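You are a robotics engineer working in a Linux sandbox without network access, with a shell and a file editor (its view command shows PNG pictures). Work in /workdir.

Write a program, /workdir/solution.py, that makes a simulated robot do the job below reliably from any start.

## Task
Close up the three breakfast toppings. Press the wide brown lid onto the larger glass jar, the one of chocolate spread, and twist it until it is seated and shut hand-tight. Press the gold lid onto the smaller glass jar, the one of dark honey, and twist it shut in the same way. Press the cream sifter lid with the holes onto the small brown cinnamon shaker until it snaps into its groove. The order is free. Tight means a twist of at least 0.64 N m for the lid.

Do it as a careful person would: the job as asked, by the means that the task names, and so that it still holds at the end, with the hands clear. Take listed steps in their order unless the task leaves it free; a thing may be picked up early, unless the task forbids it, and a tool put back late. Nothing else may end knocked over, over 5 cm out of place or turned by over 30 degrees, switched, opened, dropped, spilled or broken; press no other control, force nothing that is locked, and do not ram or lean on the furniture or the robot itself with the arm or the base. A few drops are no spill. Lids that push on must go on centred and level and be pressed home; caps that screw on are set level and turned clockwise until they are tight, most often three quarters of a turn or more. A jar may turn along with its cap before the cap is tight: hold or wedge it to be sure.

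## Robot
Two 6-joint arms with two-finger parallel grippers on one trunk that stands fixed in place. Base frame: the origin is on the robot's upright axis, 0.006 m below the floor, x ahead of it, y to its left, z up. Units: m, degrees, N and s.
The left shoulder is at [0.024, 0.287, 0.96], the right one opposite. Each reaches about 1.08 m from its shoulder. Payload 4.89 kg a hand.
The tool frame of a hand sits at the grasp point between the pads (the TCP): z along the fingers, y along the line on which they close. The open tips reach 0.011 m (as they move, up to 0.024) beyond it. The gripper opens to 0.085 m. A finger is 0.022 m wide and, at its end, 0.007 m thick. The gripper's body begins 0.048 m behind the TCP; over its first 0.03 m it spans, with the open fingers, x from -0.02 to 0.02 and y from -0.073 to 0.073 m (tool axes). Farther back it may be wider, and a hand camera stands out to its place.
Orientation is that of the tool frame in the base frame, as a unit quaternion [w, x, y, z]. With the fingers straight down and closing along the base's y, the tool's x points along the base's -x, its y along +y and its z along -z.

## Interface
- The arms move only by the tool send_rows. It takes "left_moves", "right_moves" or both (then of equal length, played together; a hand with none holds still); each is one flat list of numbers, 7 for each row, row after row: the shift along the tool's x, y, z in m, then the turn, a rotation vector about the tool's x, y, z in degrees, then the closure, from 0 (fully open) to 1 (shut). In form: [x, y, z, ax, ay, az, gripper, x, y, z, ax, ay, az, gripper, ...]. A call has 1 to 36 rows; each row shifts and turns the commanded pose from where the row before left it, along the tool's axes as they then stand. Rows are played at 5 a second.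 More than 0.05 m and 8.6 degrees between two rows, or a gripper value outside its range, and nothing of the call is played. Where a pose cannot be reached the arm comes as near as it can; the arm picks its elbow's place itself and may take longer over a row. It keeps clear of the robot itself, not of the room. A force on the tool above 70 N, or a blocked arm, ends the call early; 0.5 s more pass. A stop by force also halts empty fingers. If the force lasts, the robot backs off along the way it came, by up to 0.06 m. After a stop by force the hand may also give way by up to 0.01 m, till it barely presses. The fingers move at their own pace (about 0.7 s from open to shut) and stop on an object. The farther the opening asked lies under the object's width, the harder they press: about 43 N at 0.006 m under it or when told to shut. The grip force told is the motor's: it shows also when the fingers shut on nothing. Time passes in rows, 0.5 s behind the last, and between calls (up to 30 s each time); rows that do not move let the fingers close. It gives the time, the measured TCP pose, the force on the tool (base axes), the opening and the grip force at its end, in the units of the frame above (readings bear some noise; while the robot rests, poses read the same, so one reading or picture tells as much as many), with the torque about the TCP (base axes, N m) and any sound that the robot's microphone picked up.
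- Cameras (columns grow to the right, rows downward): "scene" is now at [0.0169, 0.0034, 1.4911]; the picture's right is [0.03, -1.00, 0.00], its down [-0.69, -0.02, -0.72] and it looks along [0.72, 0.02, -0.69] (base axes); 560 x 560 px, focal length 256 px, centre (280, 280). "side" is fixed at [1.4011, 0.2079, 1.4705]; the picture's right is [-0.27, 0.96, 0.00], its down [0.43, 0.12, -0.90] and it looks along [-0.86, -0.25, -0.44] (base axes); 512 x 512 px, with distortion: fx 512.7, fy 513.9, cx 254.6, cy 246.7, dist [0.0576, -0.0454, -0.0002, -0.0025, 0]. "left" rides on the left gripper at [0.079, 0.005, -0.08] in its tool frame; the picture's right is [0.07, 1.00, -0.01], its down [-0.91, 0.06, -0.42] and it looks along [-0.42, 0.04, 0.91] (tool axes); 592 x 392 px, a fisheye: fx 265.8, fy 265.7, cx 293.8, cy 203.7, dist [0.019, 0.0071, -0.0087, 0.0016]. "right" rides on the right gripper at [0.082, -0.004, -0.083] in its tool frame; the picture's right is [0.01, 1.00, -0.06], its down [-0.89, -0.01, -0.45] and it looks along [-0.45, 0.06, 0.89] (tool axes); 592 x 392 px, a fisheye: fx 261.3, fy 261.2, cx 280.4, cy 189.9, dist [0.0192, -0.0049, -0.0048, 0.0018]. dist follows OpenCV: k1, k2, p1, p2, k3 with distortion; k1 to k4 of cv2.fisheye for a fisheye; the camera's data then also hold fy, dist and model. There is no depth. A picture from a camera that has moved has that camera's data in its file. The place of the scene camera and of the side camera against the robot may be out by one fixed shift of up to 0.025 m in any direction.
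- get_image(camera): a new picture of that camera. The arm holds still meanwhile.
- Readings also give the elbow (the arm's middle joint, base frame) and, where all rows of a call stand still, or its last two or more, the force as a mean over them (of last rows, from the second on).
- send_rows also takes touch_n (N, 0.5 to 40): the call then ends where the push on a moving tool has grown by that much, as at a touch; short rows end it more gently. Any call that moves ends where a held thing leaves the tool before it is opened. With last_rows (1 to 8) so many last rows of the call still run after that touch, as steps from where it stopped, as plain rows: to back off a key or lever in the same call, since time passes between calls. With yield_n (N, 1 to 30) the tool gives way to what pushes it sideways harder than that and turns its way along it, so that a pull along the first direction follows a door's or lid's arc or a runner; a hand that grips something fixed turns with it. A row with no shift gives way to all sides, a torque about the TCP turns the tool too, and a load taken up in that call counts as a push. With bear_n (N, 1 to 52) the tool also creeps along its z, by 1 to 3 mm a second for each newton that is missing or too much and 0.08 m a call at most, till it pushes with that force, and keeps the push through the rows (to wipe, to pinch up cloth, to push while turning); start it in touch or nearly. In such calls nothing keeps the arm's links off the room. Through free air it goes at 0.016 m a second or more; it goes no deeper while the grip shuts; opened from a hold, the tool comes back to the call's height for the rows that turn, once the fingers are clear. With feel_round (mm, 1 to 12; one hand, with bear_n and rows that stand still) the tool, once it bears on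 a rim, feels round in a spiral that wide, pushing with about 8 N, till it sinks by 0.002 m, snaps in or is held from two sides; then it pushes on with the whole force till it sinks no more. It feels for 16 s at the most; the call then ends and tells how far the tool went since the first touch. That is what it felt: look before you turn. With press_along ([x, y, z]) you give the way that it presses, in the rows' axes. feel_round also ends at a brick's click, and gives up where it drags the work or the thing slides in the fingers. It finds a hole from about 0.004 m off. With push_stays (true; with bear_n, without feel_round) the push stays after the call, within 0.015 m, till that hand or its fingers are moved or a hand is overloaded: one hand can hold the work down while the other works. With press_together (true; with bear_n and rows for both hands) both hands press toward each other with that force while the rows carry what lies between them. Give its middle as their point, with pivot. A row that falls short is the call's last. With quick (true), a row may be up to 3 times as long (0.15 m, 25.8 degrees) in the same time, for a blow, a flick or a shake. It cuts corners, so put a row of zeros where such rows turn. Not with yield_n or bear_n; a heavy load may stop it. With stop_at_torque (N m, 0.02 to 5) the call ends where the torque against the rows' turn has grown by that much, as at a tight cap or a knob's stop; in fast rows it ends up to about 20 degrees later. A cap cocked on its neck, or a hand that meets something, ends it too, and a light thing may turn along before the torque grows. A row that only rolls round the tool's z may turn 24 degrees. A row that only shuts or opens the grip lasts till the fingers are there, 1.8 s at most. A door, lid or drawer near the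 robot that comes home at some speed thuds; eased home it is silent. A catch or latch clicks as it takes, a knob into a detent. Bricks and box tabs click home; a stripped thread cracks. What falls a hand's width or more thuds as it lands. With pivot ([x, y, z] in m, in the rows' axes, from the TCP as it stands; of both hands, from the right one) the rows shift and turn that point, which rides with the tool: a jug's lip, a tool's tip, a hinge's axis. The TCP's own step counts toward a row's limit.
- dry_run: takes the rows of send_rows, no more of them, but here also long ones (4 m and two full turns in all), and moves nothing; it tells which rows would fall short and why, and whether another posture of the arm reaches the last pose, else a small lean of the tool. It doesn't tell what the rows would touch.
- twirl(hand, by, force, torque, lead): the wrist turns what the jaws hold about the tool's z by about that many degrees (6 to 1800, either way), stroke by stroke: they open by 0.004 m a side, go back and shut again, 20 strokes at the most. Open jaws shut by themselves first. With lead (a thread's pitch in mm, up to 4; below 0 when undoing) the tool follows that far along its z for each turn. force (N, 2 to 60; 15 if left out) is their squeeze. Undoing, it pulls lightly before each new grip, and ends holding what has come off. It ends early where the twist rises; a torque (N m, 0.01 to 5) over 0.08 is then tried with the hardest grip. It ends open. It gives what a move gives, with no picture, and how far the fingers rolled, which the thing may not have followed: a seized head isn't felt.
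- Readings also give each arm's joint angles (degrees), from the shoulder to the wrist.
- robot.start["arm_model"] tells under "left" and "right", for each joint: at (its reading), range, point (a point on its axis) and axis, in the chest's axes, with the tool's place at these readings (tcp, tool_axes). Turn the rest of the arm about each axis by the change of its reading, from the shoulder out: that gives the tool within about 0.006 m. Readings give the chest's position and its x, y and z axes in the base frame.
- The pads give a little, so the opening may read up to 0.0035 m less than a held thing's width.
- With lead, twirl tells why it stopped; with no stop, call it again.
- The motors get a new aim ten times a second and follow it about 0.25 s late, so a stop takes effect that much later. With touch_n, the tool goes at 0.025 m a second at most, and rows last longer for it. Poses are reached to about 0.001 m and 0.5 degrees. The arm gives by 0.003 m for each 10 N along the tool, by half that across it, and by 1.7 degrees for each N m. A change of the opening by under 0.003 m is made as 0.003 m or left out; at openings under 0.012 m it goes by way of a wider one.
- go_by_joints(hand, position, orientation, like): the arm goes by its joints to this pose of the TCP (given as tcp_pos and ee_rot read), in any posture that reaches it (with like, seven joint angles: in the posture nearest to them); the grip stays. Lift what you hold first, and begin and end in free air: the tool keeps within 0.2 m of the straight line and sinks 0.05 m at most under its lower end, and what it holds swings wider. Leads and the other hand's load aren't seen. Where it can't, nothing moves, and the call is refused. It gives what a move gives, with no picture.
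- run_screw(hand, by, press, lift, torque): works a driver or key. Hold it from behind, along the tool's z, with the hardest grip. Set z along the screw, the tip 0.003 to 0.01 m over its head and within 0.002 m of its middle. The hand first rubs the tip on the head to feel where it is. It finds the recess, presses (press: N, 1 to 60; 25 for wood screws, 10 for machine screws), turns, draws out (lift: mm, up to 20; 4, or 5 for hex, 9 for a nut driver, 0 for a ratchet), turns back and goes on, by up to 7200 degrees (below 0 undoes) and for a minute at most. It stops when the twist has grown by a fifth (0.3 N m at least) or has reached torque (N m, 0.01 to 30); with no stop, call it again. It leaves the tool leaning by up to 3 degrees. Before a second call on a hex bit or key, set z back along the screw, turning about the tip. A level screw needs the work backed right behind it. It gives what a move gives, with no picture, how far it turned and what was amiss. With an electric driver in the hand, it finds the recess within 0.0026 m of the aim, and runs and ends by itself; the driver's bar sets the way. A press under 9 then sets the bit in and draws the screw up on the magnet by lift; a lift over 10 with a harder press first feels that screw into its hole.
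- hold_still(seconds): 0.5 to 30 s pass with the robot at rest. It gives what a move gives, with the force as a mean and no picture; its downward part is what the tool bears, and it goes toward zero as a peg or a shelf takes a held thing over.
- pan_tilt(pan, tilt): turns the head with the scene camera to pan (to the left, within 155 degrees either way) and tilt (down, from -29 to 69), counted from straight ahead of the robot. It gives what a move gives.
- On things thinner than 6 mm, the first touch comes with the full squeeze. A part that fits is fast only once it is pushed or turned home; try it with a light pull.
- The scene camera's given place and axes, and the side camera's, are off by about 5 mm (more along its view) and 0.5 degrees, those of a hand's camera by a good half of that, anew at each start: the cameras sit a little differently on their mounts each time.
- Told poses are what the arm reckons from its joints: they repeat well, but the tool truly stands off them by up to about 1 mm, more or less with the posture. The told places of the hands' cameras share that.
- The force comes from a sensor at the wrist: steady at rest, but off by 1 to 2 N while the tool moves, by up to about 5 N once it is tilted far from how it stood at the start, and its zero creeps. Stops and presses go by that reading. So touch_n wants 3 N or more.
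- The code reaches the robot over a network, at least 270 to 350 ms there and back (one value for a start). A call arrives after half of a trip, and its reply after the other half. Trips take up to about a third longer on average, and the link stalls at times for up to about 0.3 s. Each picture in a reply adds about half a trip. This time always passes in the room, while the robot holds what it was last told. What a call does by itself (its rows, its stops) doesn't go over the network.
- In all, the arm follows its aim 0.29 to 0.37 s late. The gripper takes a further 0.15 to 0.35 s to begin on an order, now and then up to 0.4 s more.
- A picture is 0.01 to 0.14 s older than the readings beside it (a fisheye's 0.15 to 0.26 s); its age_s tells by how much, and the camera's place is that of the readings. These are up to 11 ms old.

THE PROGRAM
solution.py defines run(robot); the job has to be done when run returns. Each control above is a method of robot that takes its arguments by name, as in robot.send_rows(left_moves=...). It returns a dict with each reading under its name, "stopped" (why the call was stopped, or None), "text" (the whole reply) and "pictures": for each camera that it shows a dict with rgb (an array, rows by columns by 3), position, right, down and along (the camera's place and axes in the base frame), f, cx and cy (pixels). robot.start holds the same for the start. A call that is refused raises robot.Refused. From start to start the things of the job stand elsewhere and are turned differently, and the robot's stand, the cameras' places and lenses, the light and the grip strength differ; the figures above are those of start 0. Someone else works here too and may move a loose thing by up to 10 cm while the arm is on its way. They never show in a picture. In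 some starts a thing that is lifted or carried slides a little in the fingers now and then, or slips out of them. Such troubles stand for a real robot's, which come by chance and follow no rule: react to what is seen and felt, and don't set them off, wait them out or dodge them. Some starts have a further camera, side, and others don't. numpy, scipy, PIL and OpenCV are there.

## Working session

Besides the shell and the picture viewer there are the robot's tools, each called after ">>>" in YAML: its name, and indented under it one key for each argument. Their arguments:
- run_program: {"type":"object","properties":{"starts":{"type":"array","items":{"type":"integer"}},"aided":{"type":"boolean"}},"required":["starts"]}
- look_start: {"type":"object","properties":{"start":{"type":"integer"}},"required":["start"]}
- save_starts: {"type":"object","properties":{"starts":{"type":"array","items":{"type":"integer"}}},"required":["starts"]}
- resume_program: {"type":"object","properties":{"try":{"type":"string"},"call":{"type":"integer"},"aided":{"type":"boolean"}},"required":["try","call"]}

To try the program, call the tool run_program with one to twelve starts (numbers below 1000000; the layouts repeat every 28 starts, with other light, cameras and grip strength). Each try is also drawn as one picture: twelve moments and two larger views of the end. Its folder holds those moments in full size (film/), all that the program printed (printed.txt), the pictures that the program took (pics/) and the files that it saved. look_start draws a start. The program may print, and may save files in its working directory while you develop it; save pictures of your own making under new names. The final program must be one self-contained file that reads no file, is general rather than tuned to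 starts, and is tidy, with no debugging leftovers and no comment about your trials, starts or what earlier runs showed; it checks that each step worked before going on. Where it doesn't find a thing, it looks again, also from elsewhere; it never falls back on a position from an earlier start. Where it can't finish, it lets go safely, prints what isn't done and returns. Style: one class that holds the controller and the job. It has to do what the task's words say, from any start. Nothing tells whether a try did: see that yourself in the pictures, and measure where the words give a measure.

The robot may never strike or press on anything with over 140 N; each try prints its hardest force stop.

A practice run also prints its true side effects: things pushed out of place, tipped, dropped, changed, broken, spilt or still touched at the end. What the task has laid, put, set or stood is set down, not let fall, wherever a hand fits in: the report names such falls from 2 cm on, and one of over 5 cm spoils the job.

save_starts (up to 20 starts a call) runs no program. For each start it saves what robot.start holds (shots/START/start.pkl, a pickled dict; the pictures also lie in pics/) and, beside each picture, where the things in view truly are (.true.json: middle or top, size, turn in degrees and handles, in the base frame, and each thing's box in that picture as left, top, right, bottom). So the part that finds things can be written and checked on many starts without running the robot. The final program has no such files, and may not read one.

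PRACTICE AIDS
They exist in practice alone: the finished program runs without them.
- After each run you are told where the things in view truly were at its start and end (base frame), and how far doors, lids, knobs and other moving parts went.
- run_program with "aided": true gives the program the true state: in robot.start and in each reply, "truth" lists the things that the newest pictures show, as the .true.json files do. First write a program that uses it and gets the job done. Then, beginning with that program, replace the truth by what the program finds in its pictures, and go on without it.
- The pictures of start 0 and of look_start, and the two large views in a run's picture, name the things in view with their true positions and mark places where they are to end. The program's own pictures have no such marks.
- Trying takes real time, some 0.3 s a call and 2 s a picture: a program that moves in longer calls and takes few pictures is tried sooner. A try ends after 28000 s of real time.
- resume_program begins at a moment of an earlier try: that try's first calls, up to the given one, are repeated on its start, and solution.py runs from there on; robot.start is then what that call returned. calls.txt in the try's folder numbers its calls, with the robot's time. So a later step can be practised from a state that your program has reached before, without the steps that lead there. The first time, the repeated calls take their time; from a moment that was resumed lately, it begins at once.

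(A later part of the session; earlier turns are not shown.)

View /workdir/out/a.png

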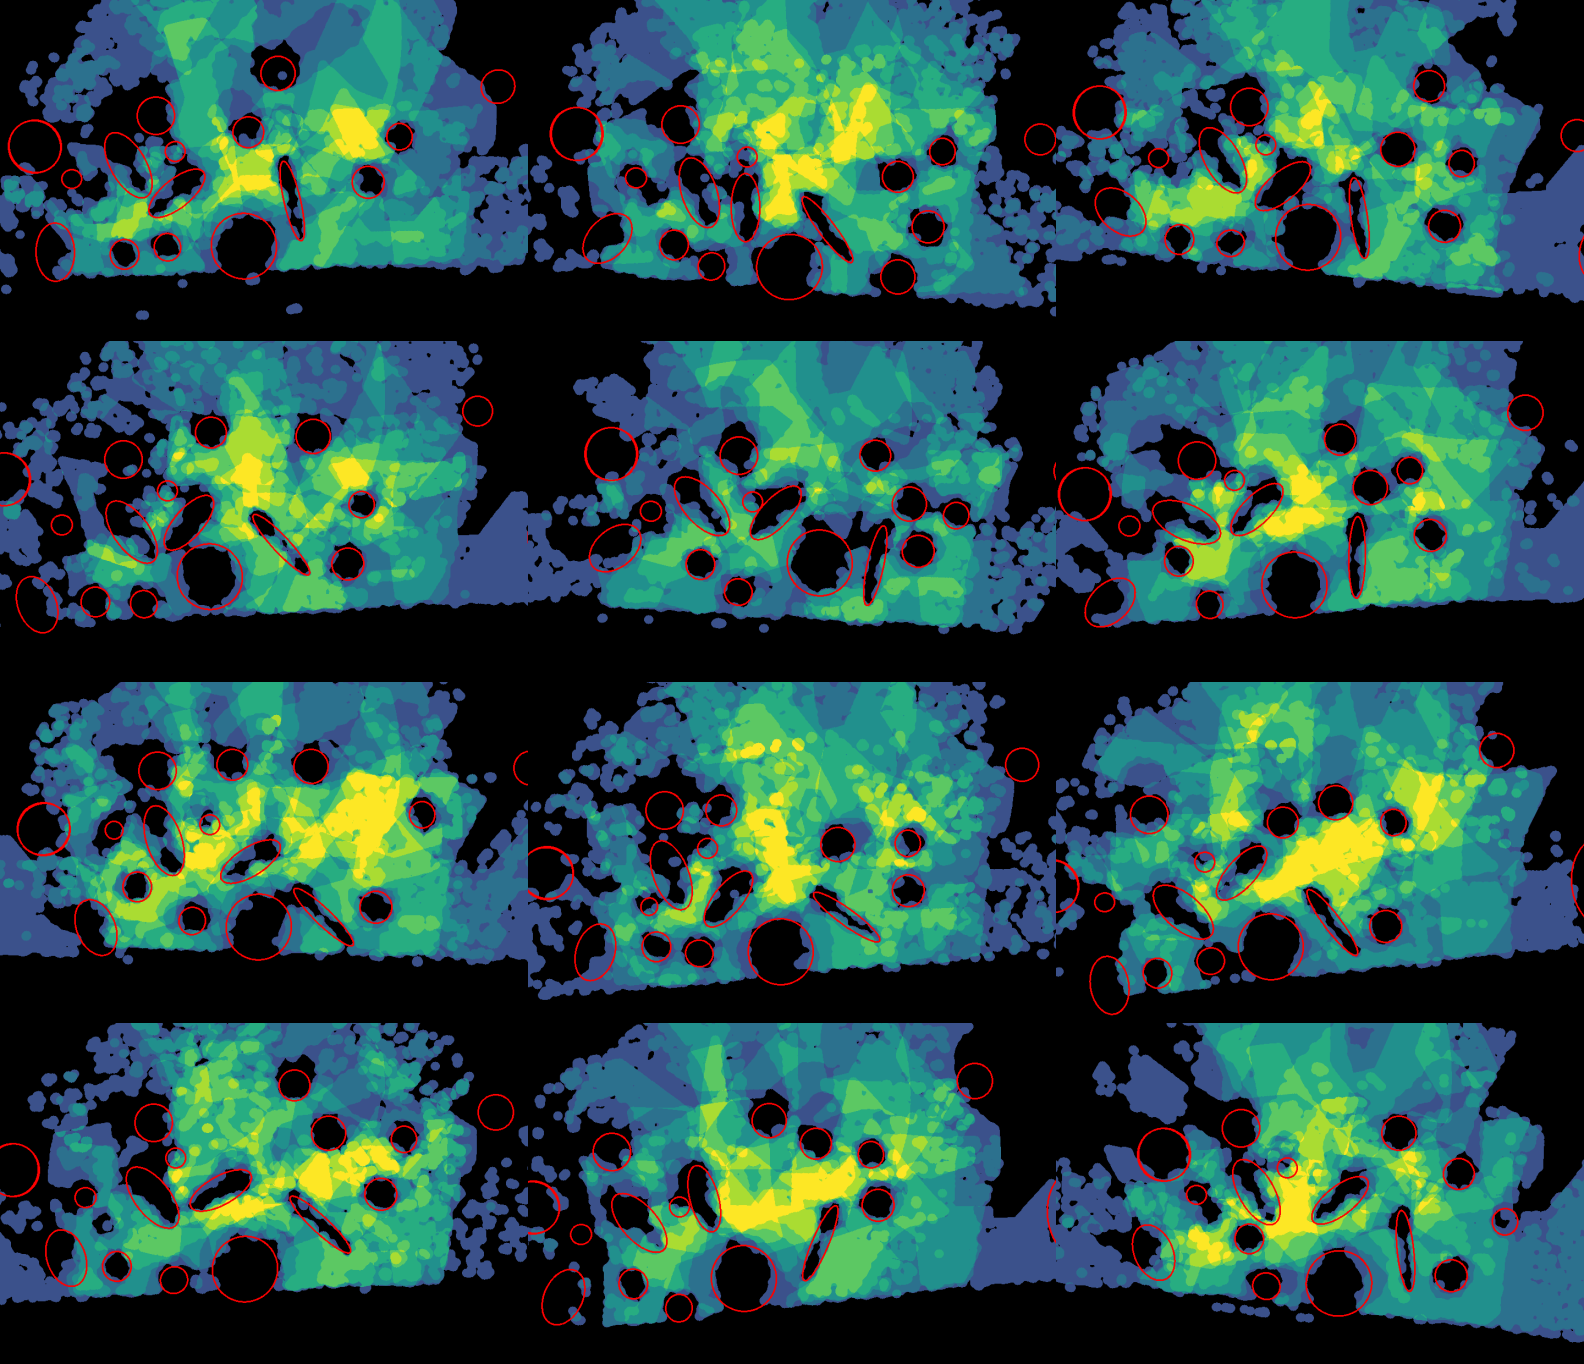

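```bash
cd /workdir && ls -la . dev runs && cat dev/p1_cam.py
```

```text
.:
total 44
drwxr-xr-x  8 agent agent 4096 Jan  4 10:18 .
drwxr-xr-x 22 root  root  4096 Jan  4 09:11 ..
drwxr-xr-x  2 agent agent 4096 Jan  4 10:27 dev
drwxr-xr-x  2 agent agent 4096 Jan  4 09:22 out
drwxr-xr-x  2 agent agent 4096 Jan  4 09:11 pics
drwxr-xr-x 18 agent agent 4096 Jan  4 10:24 runs
drwxr-xr-x 22 agent agent 4096 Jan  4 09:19 shots
-rw-r--r--  1 agent agent 5234 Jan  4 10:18 solution.py
drwxr-xr-x  3 agent agent 4096 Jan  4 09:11 start0

dev:
total 80
drwxr-xr-x 2 agent agent  4096 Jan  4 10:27 .
drwxr-xr-x 8 agent agent  4096 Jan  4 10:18 ..
-rw-r--r-- 1 agent agent  3421 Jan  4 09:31 base.py
-rw-r--r-- 1 agent agent   885 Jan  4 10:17 cam.py
-rw-r--r-- 1 agent agent  1563 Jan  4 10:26 data.py
-rw-r--r-- 1 agent agent  1444 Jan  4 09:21 e1.py
-rw-r--r-- 1 agent agent  2520 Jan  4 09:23 e2.py
-rw-r--r-- 1 agent agent  2351 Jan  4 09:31 e3.py
-rw-r--r-- 1 agent agent  3331 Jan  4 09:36 e4.py
-rw-r--r-- 1 agent agent  1813 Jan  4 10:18 e5.py
-rw-r--r-- 1 agent agent  1284 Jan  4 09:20 kin.py
-rw-r--r-- 1 agent agent   597 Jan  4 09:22 mont.py
-rw-r--r-- 1 agent agent 10790 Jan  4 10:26 p1_cam.py
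-rw-r--r-- 1 agent agent  2188 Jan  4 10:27 p2_map.py
-rw-r--r-- 1 agent agent   717 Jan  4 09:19 summ.py
-rw-r--r-- 1 agent agent   640 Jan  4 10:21 t1.py
-rw-r--r-- 1 agent agent   853 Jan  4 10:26 t2.py
-rw-r--r-- 1 agent agent   710 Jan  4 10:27 t3.py

runs:
total 72
drwxr-xr-x 18 agent agent 4096 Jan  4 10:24 .
drwxr-xr-x  8 agent agent 4096 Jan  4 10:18 ..
drwxr-xr-x  4 agent agent 4096 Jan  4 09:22 002_start0
drwxr-xr-x  4 agent agent 4096 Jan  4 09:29 003_start1
drwxr-xr-x  4 agent agent 4096 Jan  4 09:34 004_start1
drwxr-xr-x  4 agent agent 4096 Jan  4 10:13 005_start0
drwxr-xr-x  4 agent agent 4096 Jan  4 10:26 006_start28
drwxr-xr-x  4 agent agent 4096 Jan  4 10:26 006_start31
drwxr-xr-x  4 agent agent 4096 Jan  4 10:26 006_start33
drwxr-xr-x  4 agent agent 4096 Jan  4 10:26 006_start40
drwxr-xr-x  4 agent agent 4096 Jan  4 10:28 007_start29
drwxr-xr-x  4 agent agent 4096 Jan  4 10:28 007_start30
drwxr-xr-x  4 agent agent 4096 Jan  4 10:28 007_start34
drwxr-xr-x  4 agent agent 4096 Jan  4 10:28 007_start35
drwxr-xr-x  4 agent agent 4096 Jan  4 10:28 007_start36
drwxr-xr-x  4 agent agent 4096 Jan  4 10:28 007_start37
drwxr-xr-x  4 agent agent 4096 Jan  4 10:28 007_start39
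drwxr-xr-x  4 agent agent 4096 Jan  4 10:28 007_start46
"""Closes the chocolate-spread jar, the honey jar and the cinnamon shaker.

The hand cameras are calibrated on the speckled counter, which also gives the counter's height
and a map of what stands on it. Each jar is held from the side by the left hand while the right
hand sets its lid on and twists it tight. The sifter lid is pressed on until it snaps.
Lengths are in metres and angles in degrees.
"""
import itertools
from types import SimpleNamespace

import cv2
import numpy as np
from scipy import ndimage
from scipy.optimize import least_squares, minimize
from scipy.spatial.transform import Rotation

HANDS = ("left", "right")
UP = np.array([0.0, 0.0, 1.0])
FULL_GAP = 0.085


# ---------------------------------------------------------------- geometry

def turned(vector):
    """Rotation matrix of a rotation vector."""
    return Rotation.from_rotvec(np.asarray(vector, float), degrees=True).as_matrix()


def turn_between(first, second):
    """Rotation vector, in the first frame's axes, that leads to the second frame."""
    return Rotation.from_matrix(first.T @ second).as_rotvec(degrees=True)


def toward(heading):
    """Level unit vector of a heading."""
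    angle = np.radians(heading)
    return np.stack([np.cos(angle), np.sin(angle), np.zeros_like(angle)], -1)


def heading_of(vector):
    return float(np.degrees(np.arctan2(vector[1], vector[0])))


def top_frame(heading):
    """Fingers straight down; the camera sits behind the hand and looks toward the heading."""
    return np.column_stack([-toward(heading), toward(heading + 90.0), -UP])


def side_frame(heading, pitch):
    """Fingers toward the heading and below level by the pitch; the camera is on top."""
    along = toward(heading) * np.cos(np.radians(pitch)) - UP * np.sin(np.radians(pitch))
    across = toward(heading - 90.0)
    return np.column_stack([np.cross(across, along), across, along])


def box_points(xs, ys, zs, spacing):
    """Points that fill a box."""
    lines = [np.linspace(a, b, int(np.ceil(abs(b - a) / spacing)) + 1) for a, b in (xs, ys, zs)]
    return np.stack(np.meshgrid(*lines, indexing="ij"), -1).reshape(-1, 3)


def tip_reach(gap):
    """How far the fingertips reach beyond the TCP at an opening."""
    return float(np.interp(gap, [0.0, 0.045, 0.06, 0.07, 0.0765, 0.085],
                           [0.024, 0.0225, 0.0198, 0.017, 0.0146, 0.011]))


def gripper_boxes(gap):
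    """The gripper as boxes in the tool frame: palm, then pad and links of each finger."""
    half, tip = gap / 2, tip_reach(gap)
    boxes = [((-0.02, 0.02), (-0.042, 0.042), (-0.09, -0.046))]
    for side in (-1, 1):
        boxes += [((-0.011, 0.011), (side * half, side * (half + 0.013)), (tip - 0.038, tip)),
                  ((-0.018, 0.018), (side * half, side * (half + 0.03)), (-0.09, tip - 0.04)),
                  ((-0.019, 0.019), (side * (half - 0.012), side * half), (-0.09, tip - 0.05))]
    return boxes


def level_grid(xs, ys, z):
    """Points of a level grid; rows follow x and columns y."""
    x, y = np.meshgrid(xs, ys, indexing="ij")
    return np.stack([x, y, np.full_like(x, z)], -1).astype(np.float32)


# ---------------------------------------------------------------- cameras

def lens_curve(view, angle):
    square = angle * angle
    k = view.dist
    return angle * (1 + square * (k[0] + square * (k[1] + square * (k[2] + square * k[3]))))


def project(view, points):
    """Pixels at which a view shows points of the base frame."""
    kind = points.dtype
    local = (points - view.position.astype(kind)) @ view.axes.astype(kind)
    off = np.hypot(local[..., 0], local[..., 1]) + 1e-9
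    angle = np.minimum(np.arctan2(off, local[..., 2]), 1.45)
    bent = np.tan(angle) if view.dist is None else lens_curve(view, angle)
    return view.centre.astype(kind) + view.focal.astype(kind) * local[..., :2] * (bent / off)[..., None]


def rays(view, pixels):
    """Unit rays of pixels, in the camera's own axes."""
    flat = (pixels - view.centre) / view.focal
    bent = np.linalg.norm(flat, axis=-1, keepdims=True) + 1e-9
    angle = np.arctan(bent)
    if view.dist is not None:
        for _ in range(8):
            angle += bent - lens_curve(view, angle)
    return np.concatenate([flat / bent * np.sin(angle), np.cos(angle)], -1)


def sample(image, pixels):
    """Values of an image at pixels that come as a two-dimensional array."""
    return cv2.remap(image, pixels.astype(np.float32), None, cv2.INTER_LINEAR)


def make_view(camera, picture, tcp=None, tool=None, gap=None):
    """A picture with its camera's data and a mask of the pixels that show the room."""
    fisheye = picture.get("model") == "fisheye"
    view = SimpleNamespace(
        camera=camera, rgb=np.asarray(picture["rgb"], np.float32), tcp=tcp, tool=tool, gap=gap,
        told_position=np.array(picture["position"], float),
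        told_axes=np.column_stack([picture["right"], picture["down"], picture["along"]]),
        focal=np.array([picture["f"], picture.get("fy", picture["f"])], float),
        centre=np.array([picture["cx"], picture["cy"]], float),
        dist=[float(k) for k in picture["dist"]] if fisheye else None)
    correct_view(view, np.zeros(6))
    return view


def corrected_pose(view, mount):
    """The camera's place and axes with the shift and turn of its mount applied."""
    return view.told_position + view.told_axes @ mount[:3], view.told_axes @ turned(mount[3:])


def correct_view(view, mount):
    view.position, view.axes = corrected_pose(view, mount)
    seen = np.ones(view.rgb.shape[:2], np.uint8)
    if view.dist is not None:
        rows, columns = np.indices(seen.shape)
        off_centre = np.hypot(columns - view.centre[0], rows - view.centre[1]) / view.focal[0]
        seen[off_centre > 1.09] = 0
    if view.tcp is not None:
        for box in gripper_boxes(view.gap):
            corners = project(view, view.tcp + box_points(*box, 0.02) @ view.tool.T)
            cv2.fillConvexPoly(seen, cv2.convexHull(corners.round().astype(np.int32)), 0)
    margin = 5 if mount.any() else 21
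    view.seen = cv2.erode(seen, np.ones((margin, margin), np.uint8), borderValue=0).astype(np.float32)


def blur(image, sigma):
    return cv2.GaussianBlur(image, (0, 0), sigma)


def speckle(view, grid, fine, coarse):
    """The counter's pattern on a level grid as a view shows it, and where it shows it."""
    pixels = project(view, grid)
    shade = np.log(sample(view.rgb.mean(2), pixels) + 25.0)
    distance = np.linalg.norm(grid - view.position.astype(np.float32), axis=-1)
    steep = view.position[2] - grid[..., 2] > 0.4 * distance
    return blur(shade, fine) - blur(shade, coarse), (sample(view.seen, pixels) > 0.99) & steep


def rough_counter_height(views):
    """The level at which the views agree best on what they show."""
    lowest = min(view.position[2] for view in views)
    levels = np.arange(lowest - 0.65, lowest - 0.15, 0.004)
    scores = []
    for level in levels:
        grid = level_grid(np.arange(0.35, 0.9, 0.004), np.arange(-0.5, 0.5, 0.004), level)
        patterns = [speckle(view, grid, 1.2, 5.0) for view in views]
        signs = [np.tanh(pattern / 0.05) * ndimage.binary_erosion(shown, iterations=4)
                 for pattern, shown in patterns]
        scores.append(sum((a * b).sum() for a, b in itertools.combinations(signs, 2)))
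    return float(levels[np.argmax(scores)])


def match_counter(views, level, search):
    """Spots of the counter that two views both show, as (view, view, rays, rays)."""
    cell, half = 0.00125, 12
    grid = level_grid(np.arange(0.33, 1.05, cell), np.arange(-0.62, 0.62, cell), level)
    patterns = [speckle(view, grid, 0.9, 5.0) for view in views]
    reach = half + search
    inside = [ndimage.minimum_filter(shown, 2 * reach + 1, mode="constant") for _, shown in patterns]
    matches = []
    for i, j in itertools.combinations(range(len(views)), 2):
        pairs = []
        for row, column in np.argwhere((inside[i] & inside[j])[::20, ::20]) * 20:
            patch = patterns[i][0][row - half:row + half + 1, column - half:column + half + 1]
            field = patterns[j][0][row - reach:row + reach + 1, column - reach:column + reach + 1]
            fit = cv2.matchTemplate(field, patch, cv2.TM_CCOEFF_NORMED)
            _, best, _, (c, r) = cv2.minMaxLoc(fit)
            if best > 0.8 and 0 < r < 2 * search and 0 < c < 2 * search:
                shift = [r - search + peak_offset(*fit[r - 1:r + 2, c]),
                         c - search + peak_offset(*fit[r, c - 1:c + 2]), 0.0]
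                pairs.append((grid[row, column], grid[row, column] + cell * np.array(shift)))
        if len(pairs) >= 6:
            pairs = np.array(pairs, float)
            matches.append((i, j, rays(views[i], project(views[i], pairs[:, 0])),
                            rays(views[j], project(views[j], pairs[:, 1]))))
    return matches


def peak_offset(before, peak, after):
    """Where a parabola through three neighbouring values peaks, in steps from the middle one."""
    return 0.5 * (before - after) / np.minimum(before - 2 * peak + after, -1e-9)


def calibrate(views, level, touched=False):
    """Fits both camera mounts and the counter's height; also gives the median misfit."""
    def misfits(values):
        poses = []
        for view, play in zip(views, values[13:].reshape(-1, 3)):
            first = 6 * HANDS.index(view.camera)
            position, axes = corrected_pose(view, values[first:first + 6] * scale)
            poses.append((position + 0.001 * play, axes))

        def on_counter(index, directions):
            position, axes = poses[index]
            lines = directions @ axes.T
            return position[:2] + lines[:, :2] * (0.001 * values[12] - position[2]) / lines[:, 2:]

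        errors = [(on_counter(i, a) - on_counter(j, b)).ravel() / 0.0004 for i, j, a, b in matches]
        return np.concatenate(errors)

    def cost(values):
        errors = misfits(values)
        return np.concatenate([np.sign(errors) * np.sqrt(np.log1p(errors ** 2)),
                               values[:12], [(values[12] - told) * 100.0 * touched], values[13:] * 8.0])

    scale = np.array([0.001] * 3 + [0.1] * 3)
    told = 1000 * level
    values = np.concatenate([np.zeros(12), [told], np.zeros(3 * len(views))])
    for search in (5,) if touched else (18, 5):
        matches = match_counter(views, level, search)
        if not matches:
            return None, level, np.inf
        values = least_squares(cost, values, max_nfev=30).x
        level = 0.001 * values[12]
        mounts = {hand: values[6 * i:6 * i + 6] * scale for i, hand in enumerate(HANDS)}
        for view in views:
            correct_view(view, mounts[view.camera])
    return mounts, level, 0.0004 * float(np.median(np.abs(misfits(values))))
```

```bash
cd /workdir && cat dev/p2_map.py dev/data.py dev/base.py dev/e5.py dev/kin.py
```

```text
from p1_cam import *  # dev


# ---------------------------------------------------------------- what stands on the counter

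MAP_CELL = 0.005
MAP_X = np.arange(0.3, 1.1, MAP_CELL)
MAP_Y = np.arange(-0.65, 0.65, MAP_CELL)
MAP_TOP = 0.16


def bare_counter(views, level):
    """For each view, the cells of the counter whose pattern another view confirms."""
    cell = 0.00125
    xs, ys = np.arange(0.3, 1.2, cell), np.arange(-0.7, 0.7, cell)
    grid = level_grid(xs, ys, level)
    patterns = [speckle(view, grid, 1.1, 2.2) for view in views]
    signs = [np.tanh(pattern / 0.015) for pattern, _ in patterns]
    powers = [blur(sign ** 2, 3.5) for sign in signs]
    masks = np.zeros((len(views),) + grid.shape[:2], np.uint8)
    for i, j in itertools.combinations(range(len(views)), 2):
        if np.linalg.norm((views[i].position - views[j].position)[:2]) > 0.1:
            likeness = 2 * blur(signs[i] * signs[j], 3.5) / (powers[i] + powers[j] + 0.2)
            agree = ((likeness > 0.55) & patterns[i][1] & patterns[j][1]).astype(np.uint8)
            masks[[i, j]] |= cv2.morphologyEx(agree, cv2.MORPH_OPEN, round_kernel(8))
    return masks, np.array([xs[0], ys[0]]), cell


def round_kernel(radius):
    return cv2.getStructuringElement(cv2.MORPH_ELLIPSE, (2 * radius + 1, 2 * radius + 1))


def height_map(views, level):
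    """An upper bound of the things' heights: space is free where bare counter shows through it."""
    masks, corner, cell = bare_counter(views, level)
    places = level_grid(MAP_X, MAP_Y, 0.0)[..., :2]
    heights = np.zeros(places.shape[:2], np.float32)
    solid = np.ones(heights.shape, np.uint8)
    for height in np.arange(0.0, MAP_TOP, MAP_CELL):
        solid = cv2.dilate(solid, round_kernel(1))
        for view, mask in zip(views, masks):
            above = view.position[2] - level
            if above > height + 0.03:
                ends = view.position[:2] + (places - view.position[:2]) * above / (above - height)
                solid[sample(mask, ((ends - corner) / cell)[..., ::-1]) > 0] = 0
        solid = cv2.morphologyEx(solid, cv2.MORPH_OPEN, round_kernel(1))
        heights[solid > 0] = height + MAP_CELL
    return heights
import pickle,glob,os,time,sys
from p1_cam import *
from mont import mont
np.set_printoptions(precision=4,suppress=True,linewidth=200)
NAMES={'choc spread jar':'choc','honey jar':'honey','cinnamon shaker':'shaker','sifter lid':'sifter'}
def tname(t):
    if t['name']=='lid': return 'brown' if max(t['size'])>0.067 else 'gold'
    return NAMES.get(t['name'],t['name'])
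def load(d,cal=True):
    S=pickle.load(open(d+'/shots.pkl','rb')); V=[]; T={}
    for s in S:
        for t in s['truth'] or []: T[tname(t)]=t
        h=s['cam']
        if h=='side': continue
        if h in HANDS:
            w,x,y,z=s['read'][h+'_ee_rot']
            v=make_view(h,s['pic'],np.array(s['read'][h+'_tcp_pos']),Rotation.from_quat([x,y,z,w]).as_matrix(),s['read'][h+'_finger_gap'])
        else: v=make_view(h,s['pic'])
        v.tag=s['tag']; v.truth={tname(t):t for t in s['truth'] or []}; V.append(v)
    if not cal: return V,T
    if not os.path.exists(d+'/cal.pkl'):
        z=rough_counter_height([v for v in V if v.tag=='start'])
        calibrate([v for v in V if v.tag=='survey'],z)
        zt=np.mean([T[n]['foot_top_z'][1]-h for n,h in (('choc',.11),('honey',.096),('shaker',.0463),('sifter',.015),('brown',.02),('gold',.014))]+[T['sifter']['centre'][2]-.0075]*3)
        pickle.dump(calibrate([v for v in V if v.tag=='survey'],zt,True),open(d+'/cal.pkl','wb'))
    m,z,e=pickle.load(open(d+'/cal.pkl','rb'))
    for v in V:
        if v.camera in HANDS: correct_view(v,m[v.camera])
    return V,T,z
def bgr(a): return np.clip(a[...,::-1],0,255).astype('u1').copy()
import pickle, time
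import numpy as np, cv2
from scipy.spatial.transform import Rotation as Rot

def frame(yaw, pitch=90.0, flip=False):
    """tool z points along heading yaw, pitch below level. Tool x (camera) is at the back/below, or with flip ahead/above."""
    a, p = np.radians(yaw), np.radians(pitch)
    z = np.array([np.cos(a)*np.cos(p), np.sin(a)*np.cos(p), -np.sin(p)])
    y = np.array([-np.sin(a), np.cos(a), 0.0]) * (-1 if flip else 1)
    return np.column_stack([np.cross(y, z), y, z])
def quat(R):
    q = Rot.from_matrix(R).as_quat(); return [float(q[3]), float(q[0]), float(q[1]), float(q[2])]
class Base:
    def __init__(s, robot):
        s.r = robot; s.last = robot.start
        s.grip = {h: (1.0 if robot.start[h+'_gripper_force']>10 else float(np.clip(1-robot.start[h+'_finger_gap']/0.085,0,1))) for h in ('left','right')}
        s.shots = []
    def pos(s, h): return np.array(s.last[h+'_tcp_pos'])
    def rot(s, h):
        w,x,y,z = s.last[h+'_ee_rot']; return Rot.from_quat([x,y,z,w]).as_matrix()
    def call(s, name, **kw):
        r = getattr(s.r, name)(**kw)
        if 'left_tcp_pos' in r: s.last = r
        if r.get('stopped'): print('   STOP', name, r['stopped'][:110])
        return r
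    def rows(s, h, way, step=0.04, turn=8.0):
        p, R = s.pos(h), s.rot(h); out = []
        for q, Q in way:
            q = p if q is None else np.array(q, float); Q = R if Q is None else Q
            rv = Rot.from_matrix(R.T@Q).as_rotvec()
            n = int(max(1, np.ceil(np.linalg.norm(q-p)/step), np.ceil(np.degrees(np.linalg.norm(rv))/turn)))
            d = (q-p)/n; dR = Rot.from_rotvec(rv/n).as_matrix()
            for i in range(n):
                out.append([*(R.T@d), *np.degrees(rv/n), s.grip[h]]); R = R@dR
            p = q
        return out
    def send(s, h, rows, **kw):
        for i in range(0, len(rows), 36):
            r = s.call('send_rows', **{h+'_moves': [float(v) for row in rows[i:i+36] for v in row]}, **kw)
            if r['stopped']: break
        return r
    def move(s, h, p=None, R=None, step=0.04, turn=8.0, **kw):
        return s.send(h, s.rows(h, [(p, R)], step, turn), **kw)
    def path(s, h, way, step=0.04, turn=8.0, **kw):
        return s.send(h, s.rows(h, way, step, turn), **kw)
    def jaws(s, h, g, n=1, **kw):
        s.grip[h] = g; return s.send(h, [[0,0,0,0,0,0,g]]*n, **kw)
    def pic(s, cam, tag=''):
        r = s.call('get_image', camera=cam); p = r['pictures'][cam]
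        s.shots.append(dict(cam=cam, tag=tag, pic=p, truth=r.get('truth'), read={k:v for k,v in s.last.items() if k not in('pictures','text','truth')}))
        return r
    def say(s, h, tag=''):
        L = s.last
        print(tag, 't',L['time'], 'p', L[h+'_tcp_pos'], 'F', L[h+'_wrist_force'], 'M', L[h+'_moment'], 'gap', L[h+'_finger_gap'], L[h+'_gripper_force'], 'q7', L[h+'_joint angles'][-1], [ (k,L[k]) for k in L if k not in s.r.start and k not in ('truth',) and 'joints allow' not in k and 'mean' not in k and 'stopped' not in k])
    def extra(s):
        print('     |', ' | '.join(l for l in s.last['text'].split('\n') if not l.startswith(('left_','right_','chest','head','time')) and 'joints allow' not in l))
    def true(s, cam, name, size=None):
        for t in s.pic(cam)['truth']:
            if t['name']==name and (size is None or abs(t['size'][0]-size)<0.004): return t
    def save(s): pickle.dump(s.shots, open('shots.pkl','wb'))
BASE={'left':np.array([0.06,0.42]),'right':np.array([0.06,-0.42])}
def leaned(h,xy,yaw,lean):
    d=np.array(xy)-BASE[h]; d/=np.linalg.norm(d)
    return Rot.from_rotvec(np.radians(lean)*np.array([d[1],-d[0],0])).as_matrix()@frame(yaw)
def run(robot):
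    s = Base(robot); T={}
    def note(r):
        for t in r['truth']:
            n=t['name']
            if n=='lid': n='brown' if t['size'][0]>0.067 else 'gold'
            T[n]=t
    note(robot.start)
    for c,p in robot.start['pictures'].items():
        s.shots.append(dict(cam=c,tag='start',pic=p,truth=robot.start['truth'],read={k:v for k,v in s.last.items() if k not in('pictures','text','truth')}))
    z0=T['honey jar']['foot_top_z'][0]
    def go(h,x,y,z,yaw,lean,tag):
        s.move(h,[x,y,z0+z],leaned(h,(x,y),yaw,lean),step=0.048,turn=8.4)
        if tag: note(s.pic(h,tag))
    s.call('pan_tilt',pan=0,tilt=42)
    go('left',0.42,0.42,0.34,0,0,None); go('right',0.42,-0.42,0.34,0,0,None); note(s.pic('scene','scene'))
    for v in ((0.52,0.14,0.15,70,0),(0.48,0.30,0.20,0,0),(0.60,0.30,0.19,-80,0),(0.70,0.14,0.19,-150,20)): go('left',*v,'survey')
    x,y,_=T['sifter lid']['centre']; go('left',x,y,0.16,-40,0,None); go('left',x,y,0.125,-20,0,'sifter')
    x,y,_=T['cinnamon shaker']['centre']; go('left',x+0.07,y,0.11,0,0,'shaker')
    go('left',0.42,0.42,0.3,0,0,None)
    for v in ((0.52,-0.33,0.20,0,0),(0.60,-0.08,0.16,-50,0),(0.76,0.0,0.20,15,10),(0.72,-0.32,0.16,70,0),(0.83,-0.2,0.19,135,15),(0.85,0.0,0.19,165,35)): go('right',*v,'survey')
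    for n in ('choc spread jar','honey jar'):
        x,y,_=T[n]['centre']; d=np.hypot(x-0.06,y+0.42)
        go('right',x-0.04,y,0.15,160,float(np.clip((d-0.76)*200,0,40)),n)
    for n,yaw in (('gold',80),('brown',10)):
        x,y,_=T[n]['centre']; go('right',x,y,0.15,yaw,0,n)
    s.save()
import numpy as np,pickle
from base import *
d=pickle.load(open('/workdir/shots/0/start.pkl','rb'))
AM=d['arm_model']
def fk(h,q):
    m=AM[h]; R=np.eye(3); t=np.zeros(3); pts=[];ax=[]
    for i in range(7):
        a=np.array(m['axis'][i]); p=np.array(m['point'][i])
        pts.append(R@p+t); ax.append(R@a)
        Q=Rot.from_rotvec(a*np.radians(q[i]-m['at'][i])).as_matrix()
        t=R@(p-Q@p)+t; R=R@Q
    o=np.array([0,0,.96])
    return R@np.array(m['tcp'])+t+o, R@np.array(m['tool_axes']).T, np.array(pts)+o, np.array(ax)
def ik(h,p,R,q):
    q=np.array(q,float)
    for it in range(100):
        P,Q,pts,ax=fk(h,q)
        e=np.r_[p-P,0.3*Rot.from_matrix(R@Q.T).as_rotvec()]
        J=np.vstack([np.cross(ax,P-pts).T,0.3*ax.T])
        dq=np.linalg.solve(J.T@J+1e-4*np.eye(7),J.T@e)
        q+=np.degrees(dq)*min(1,0.3/max(1e-9,np.abs(dq).max()))
    return q,np.linalg.norm(e)
if __name__=='__main__':
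    np.set_printoptions(precision=3,suppress=True)
    for h in('left','right'):
        print(fk(h,[0]*7))
    for p in ([0.6,0.1,1.2],[0.7,-0.1,0.96],[0.6,-0.25,0.96],[0.908,-0.032,0.96]):
      for q0 in ([20,0,0,100,0,-90,0],[20,0,0,100,160,90,180]):
        q,e=ik('left',np.array(p),frame(-40,20,True),q0); print(p,q,round(e,4)); print(fk('left',q)[2][3:].ravel())
```

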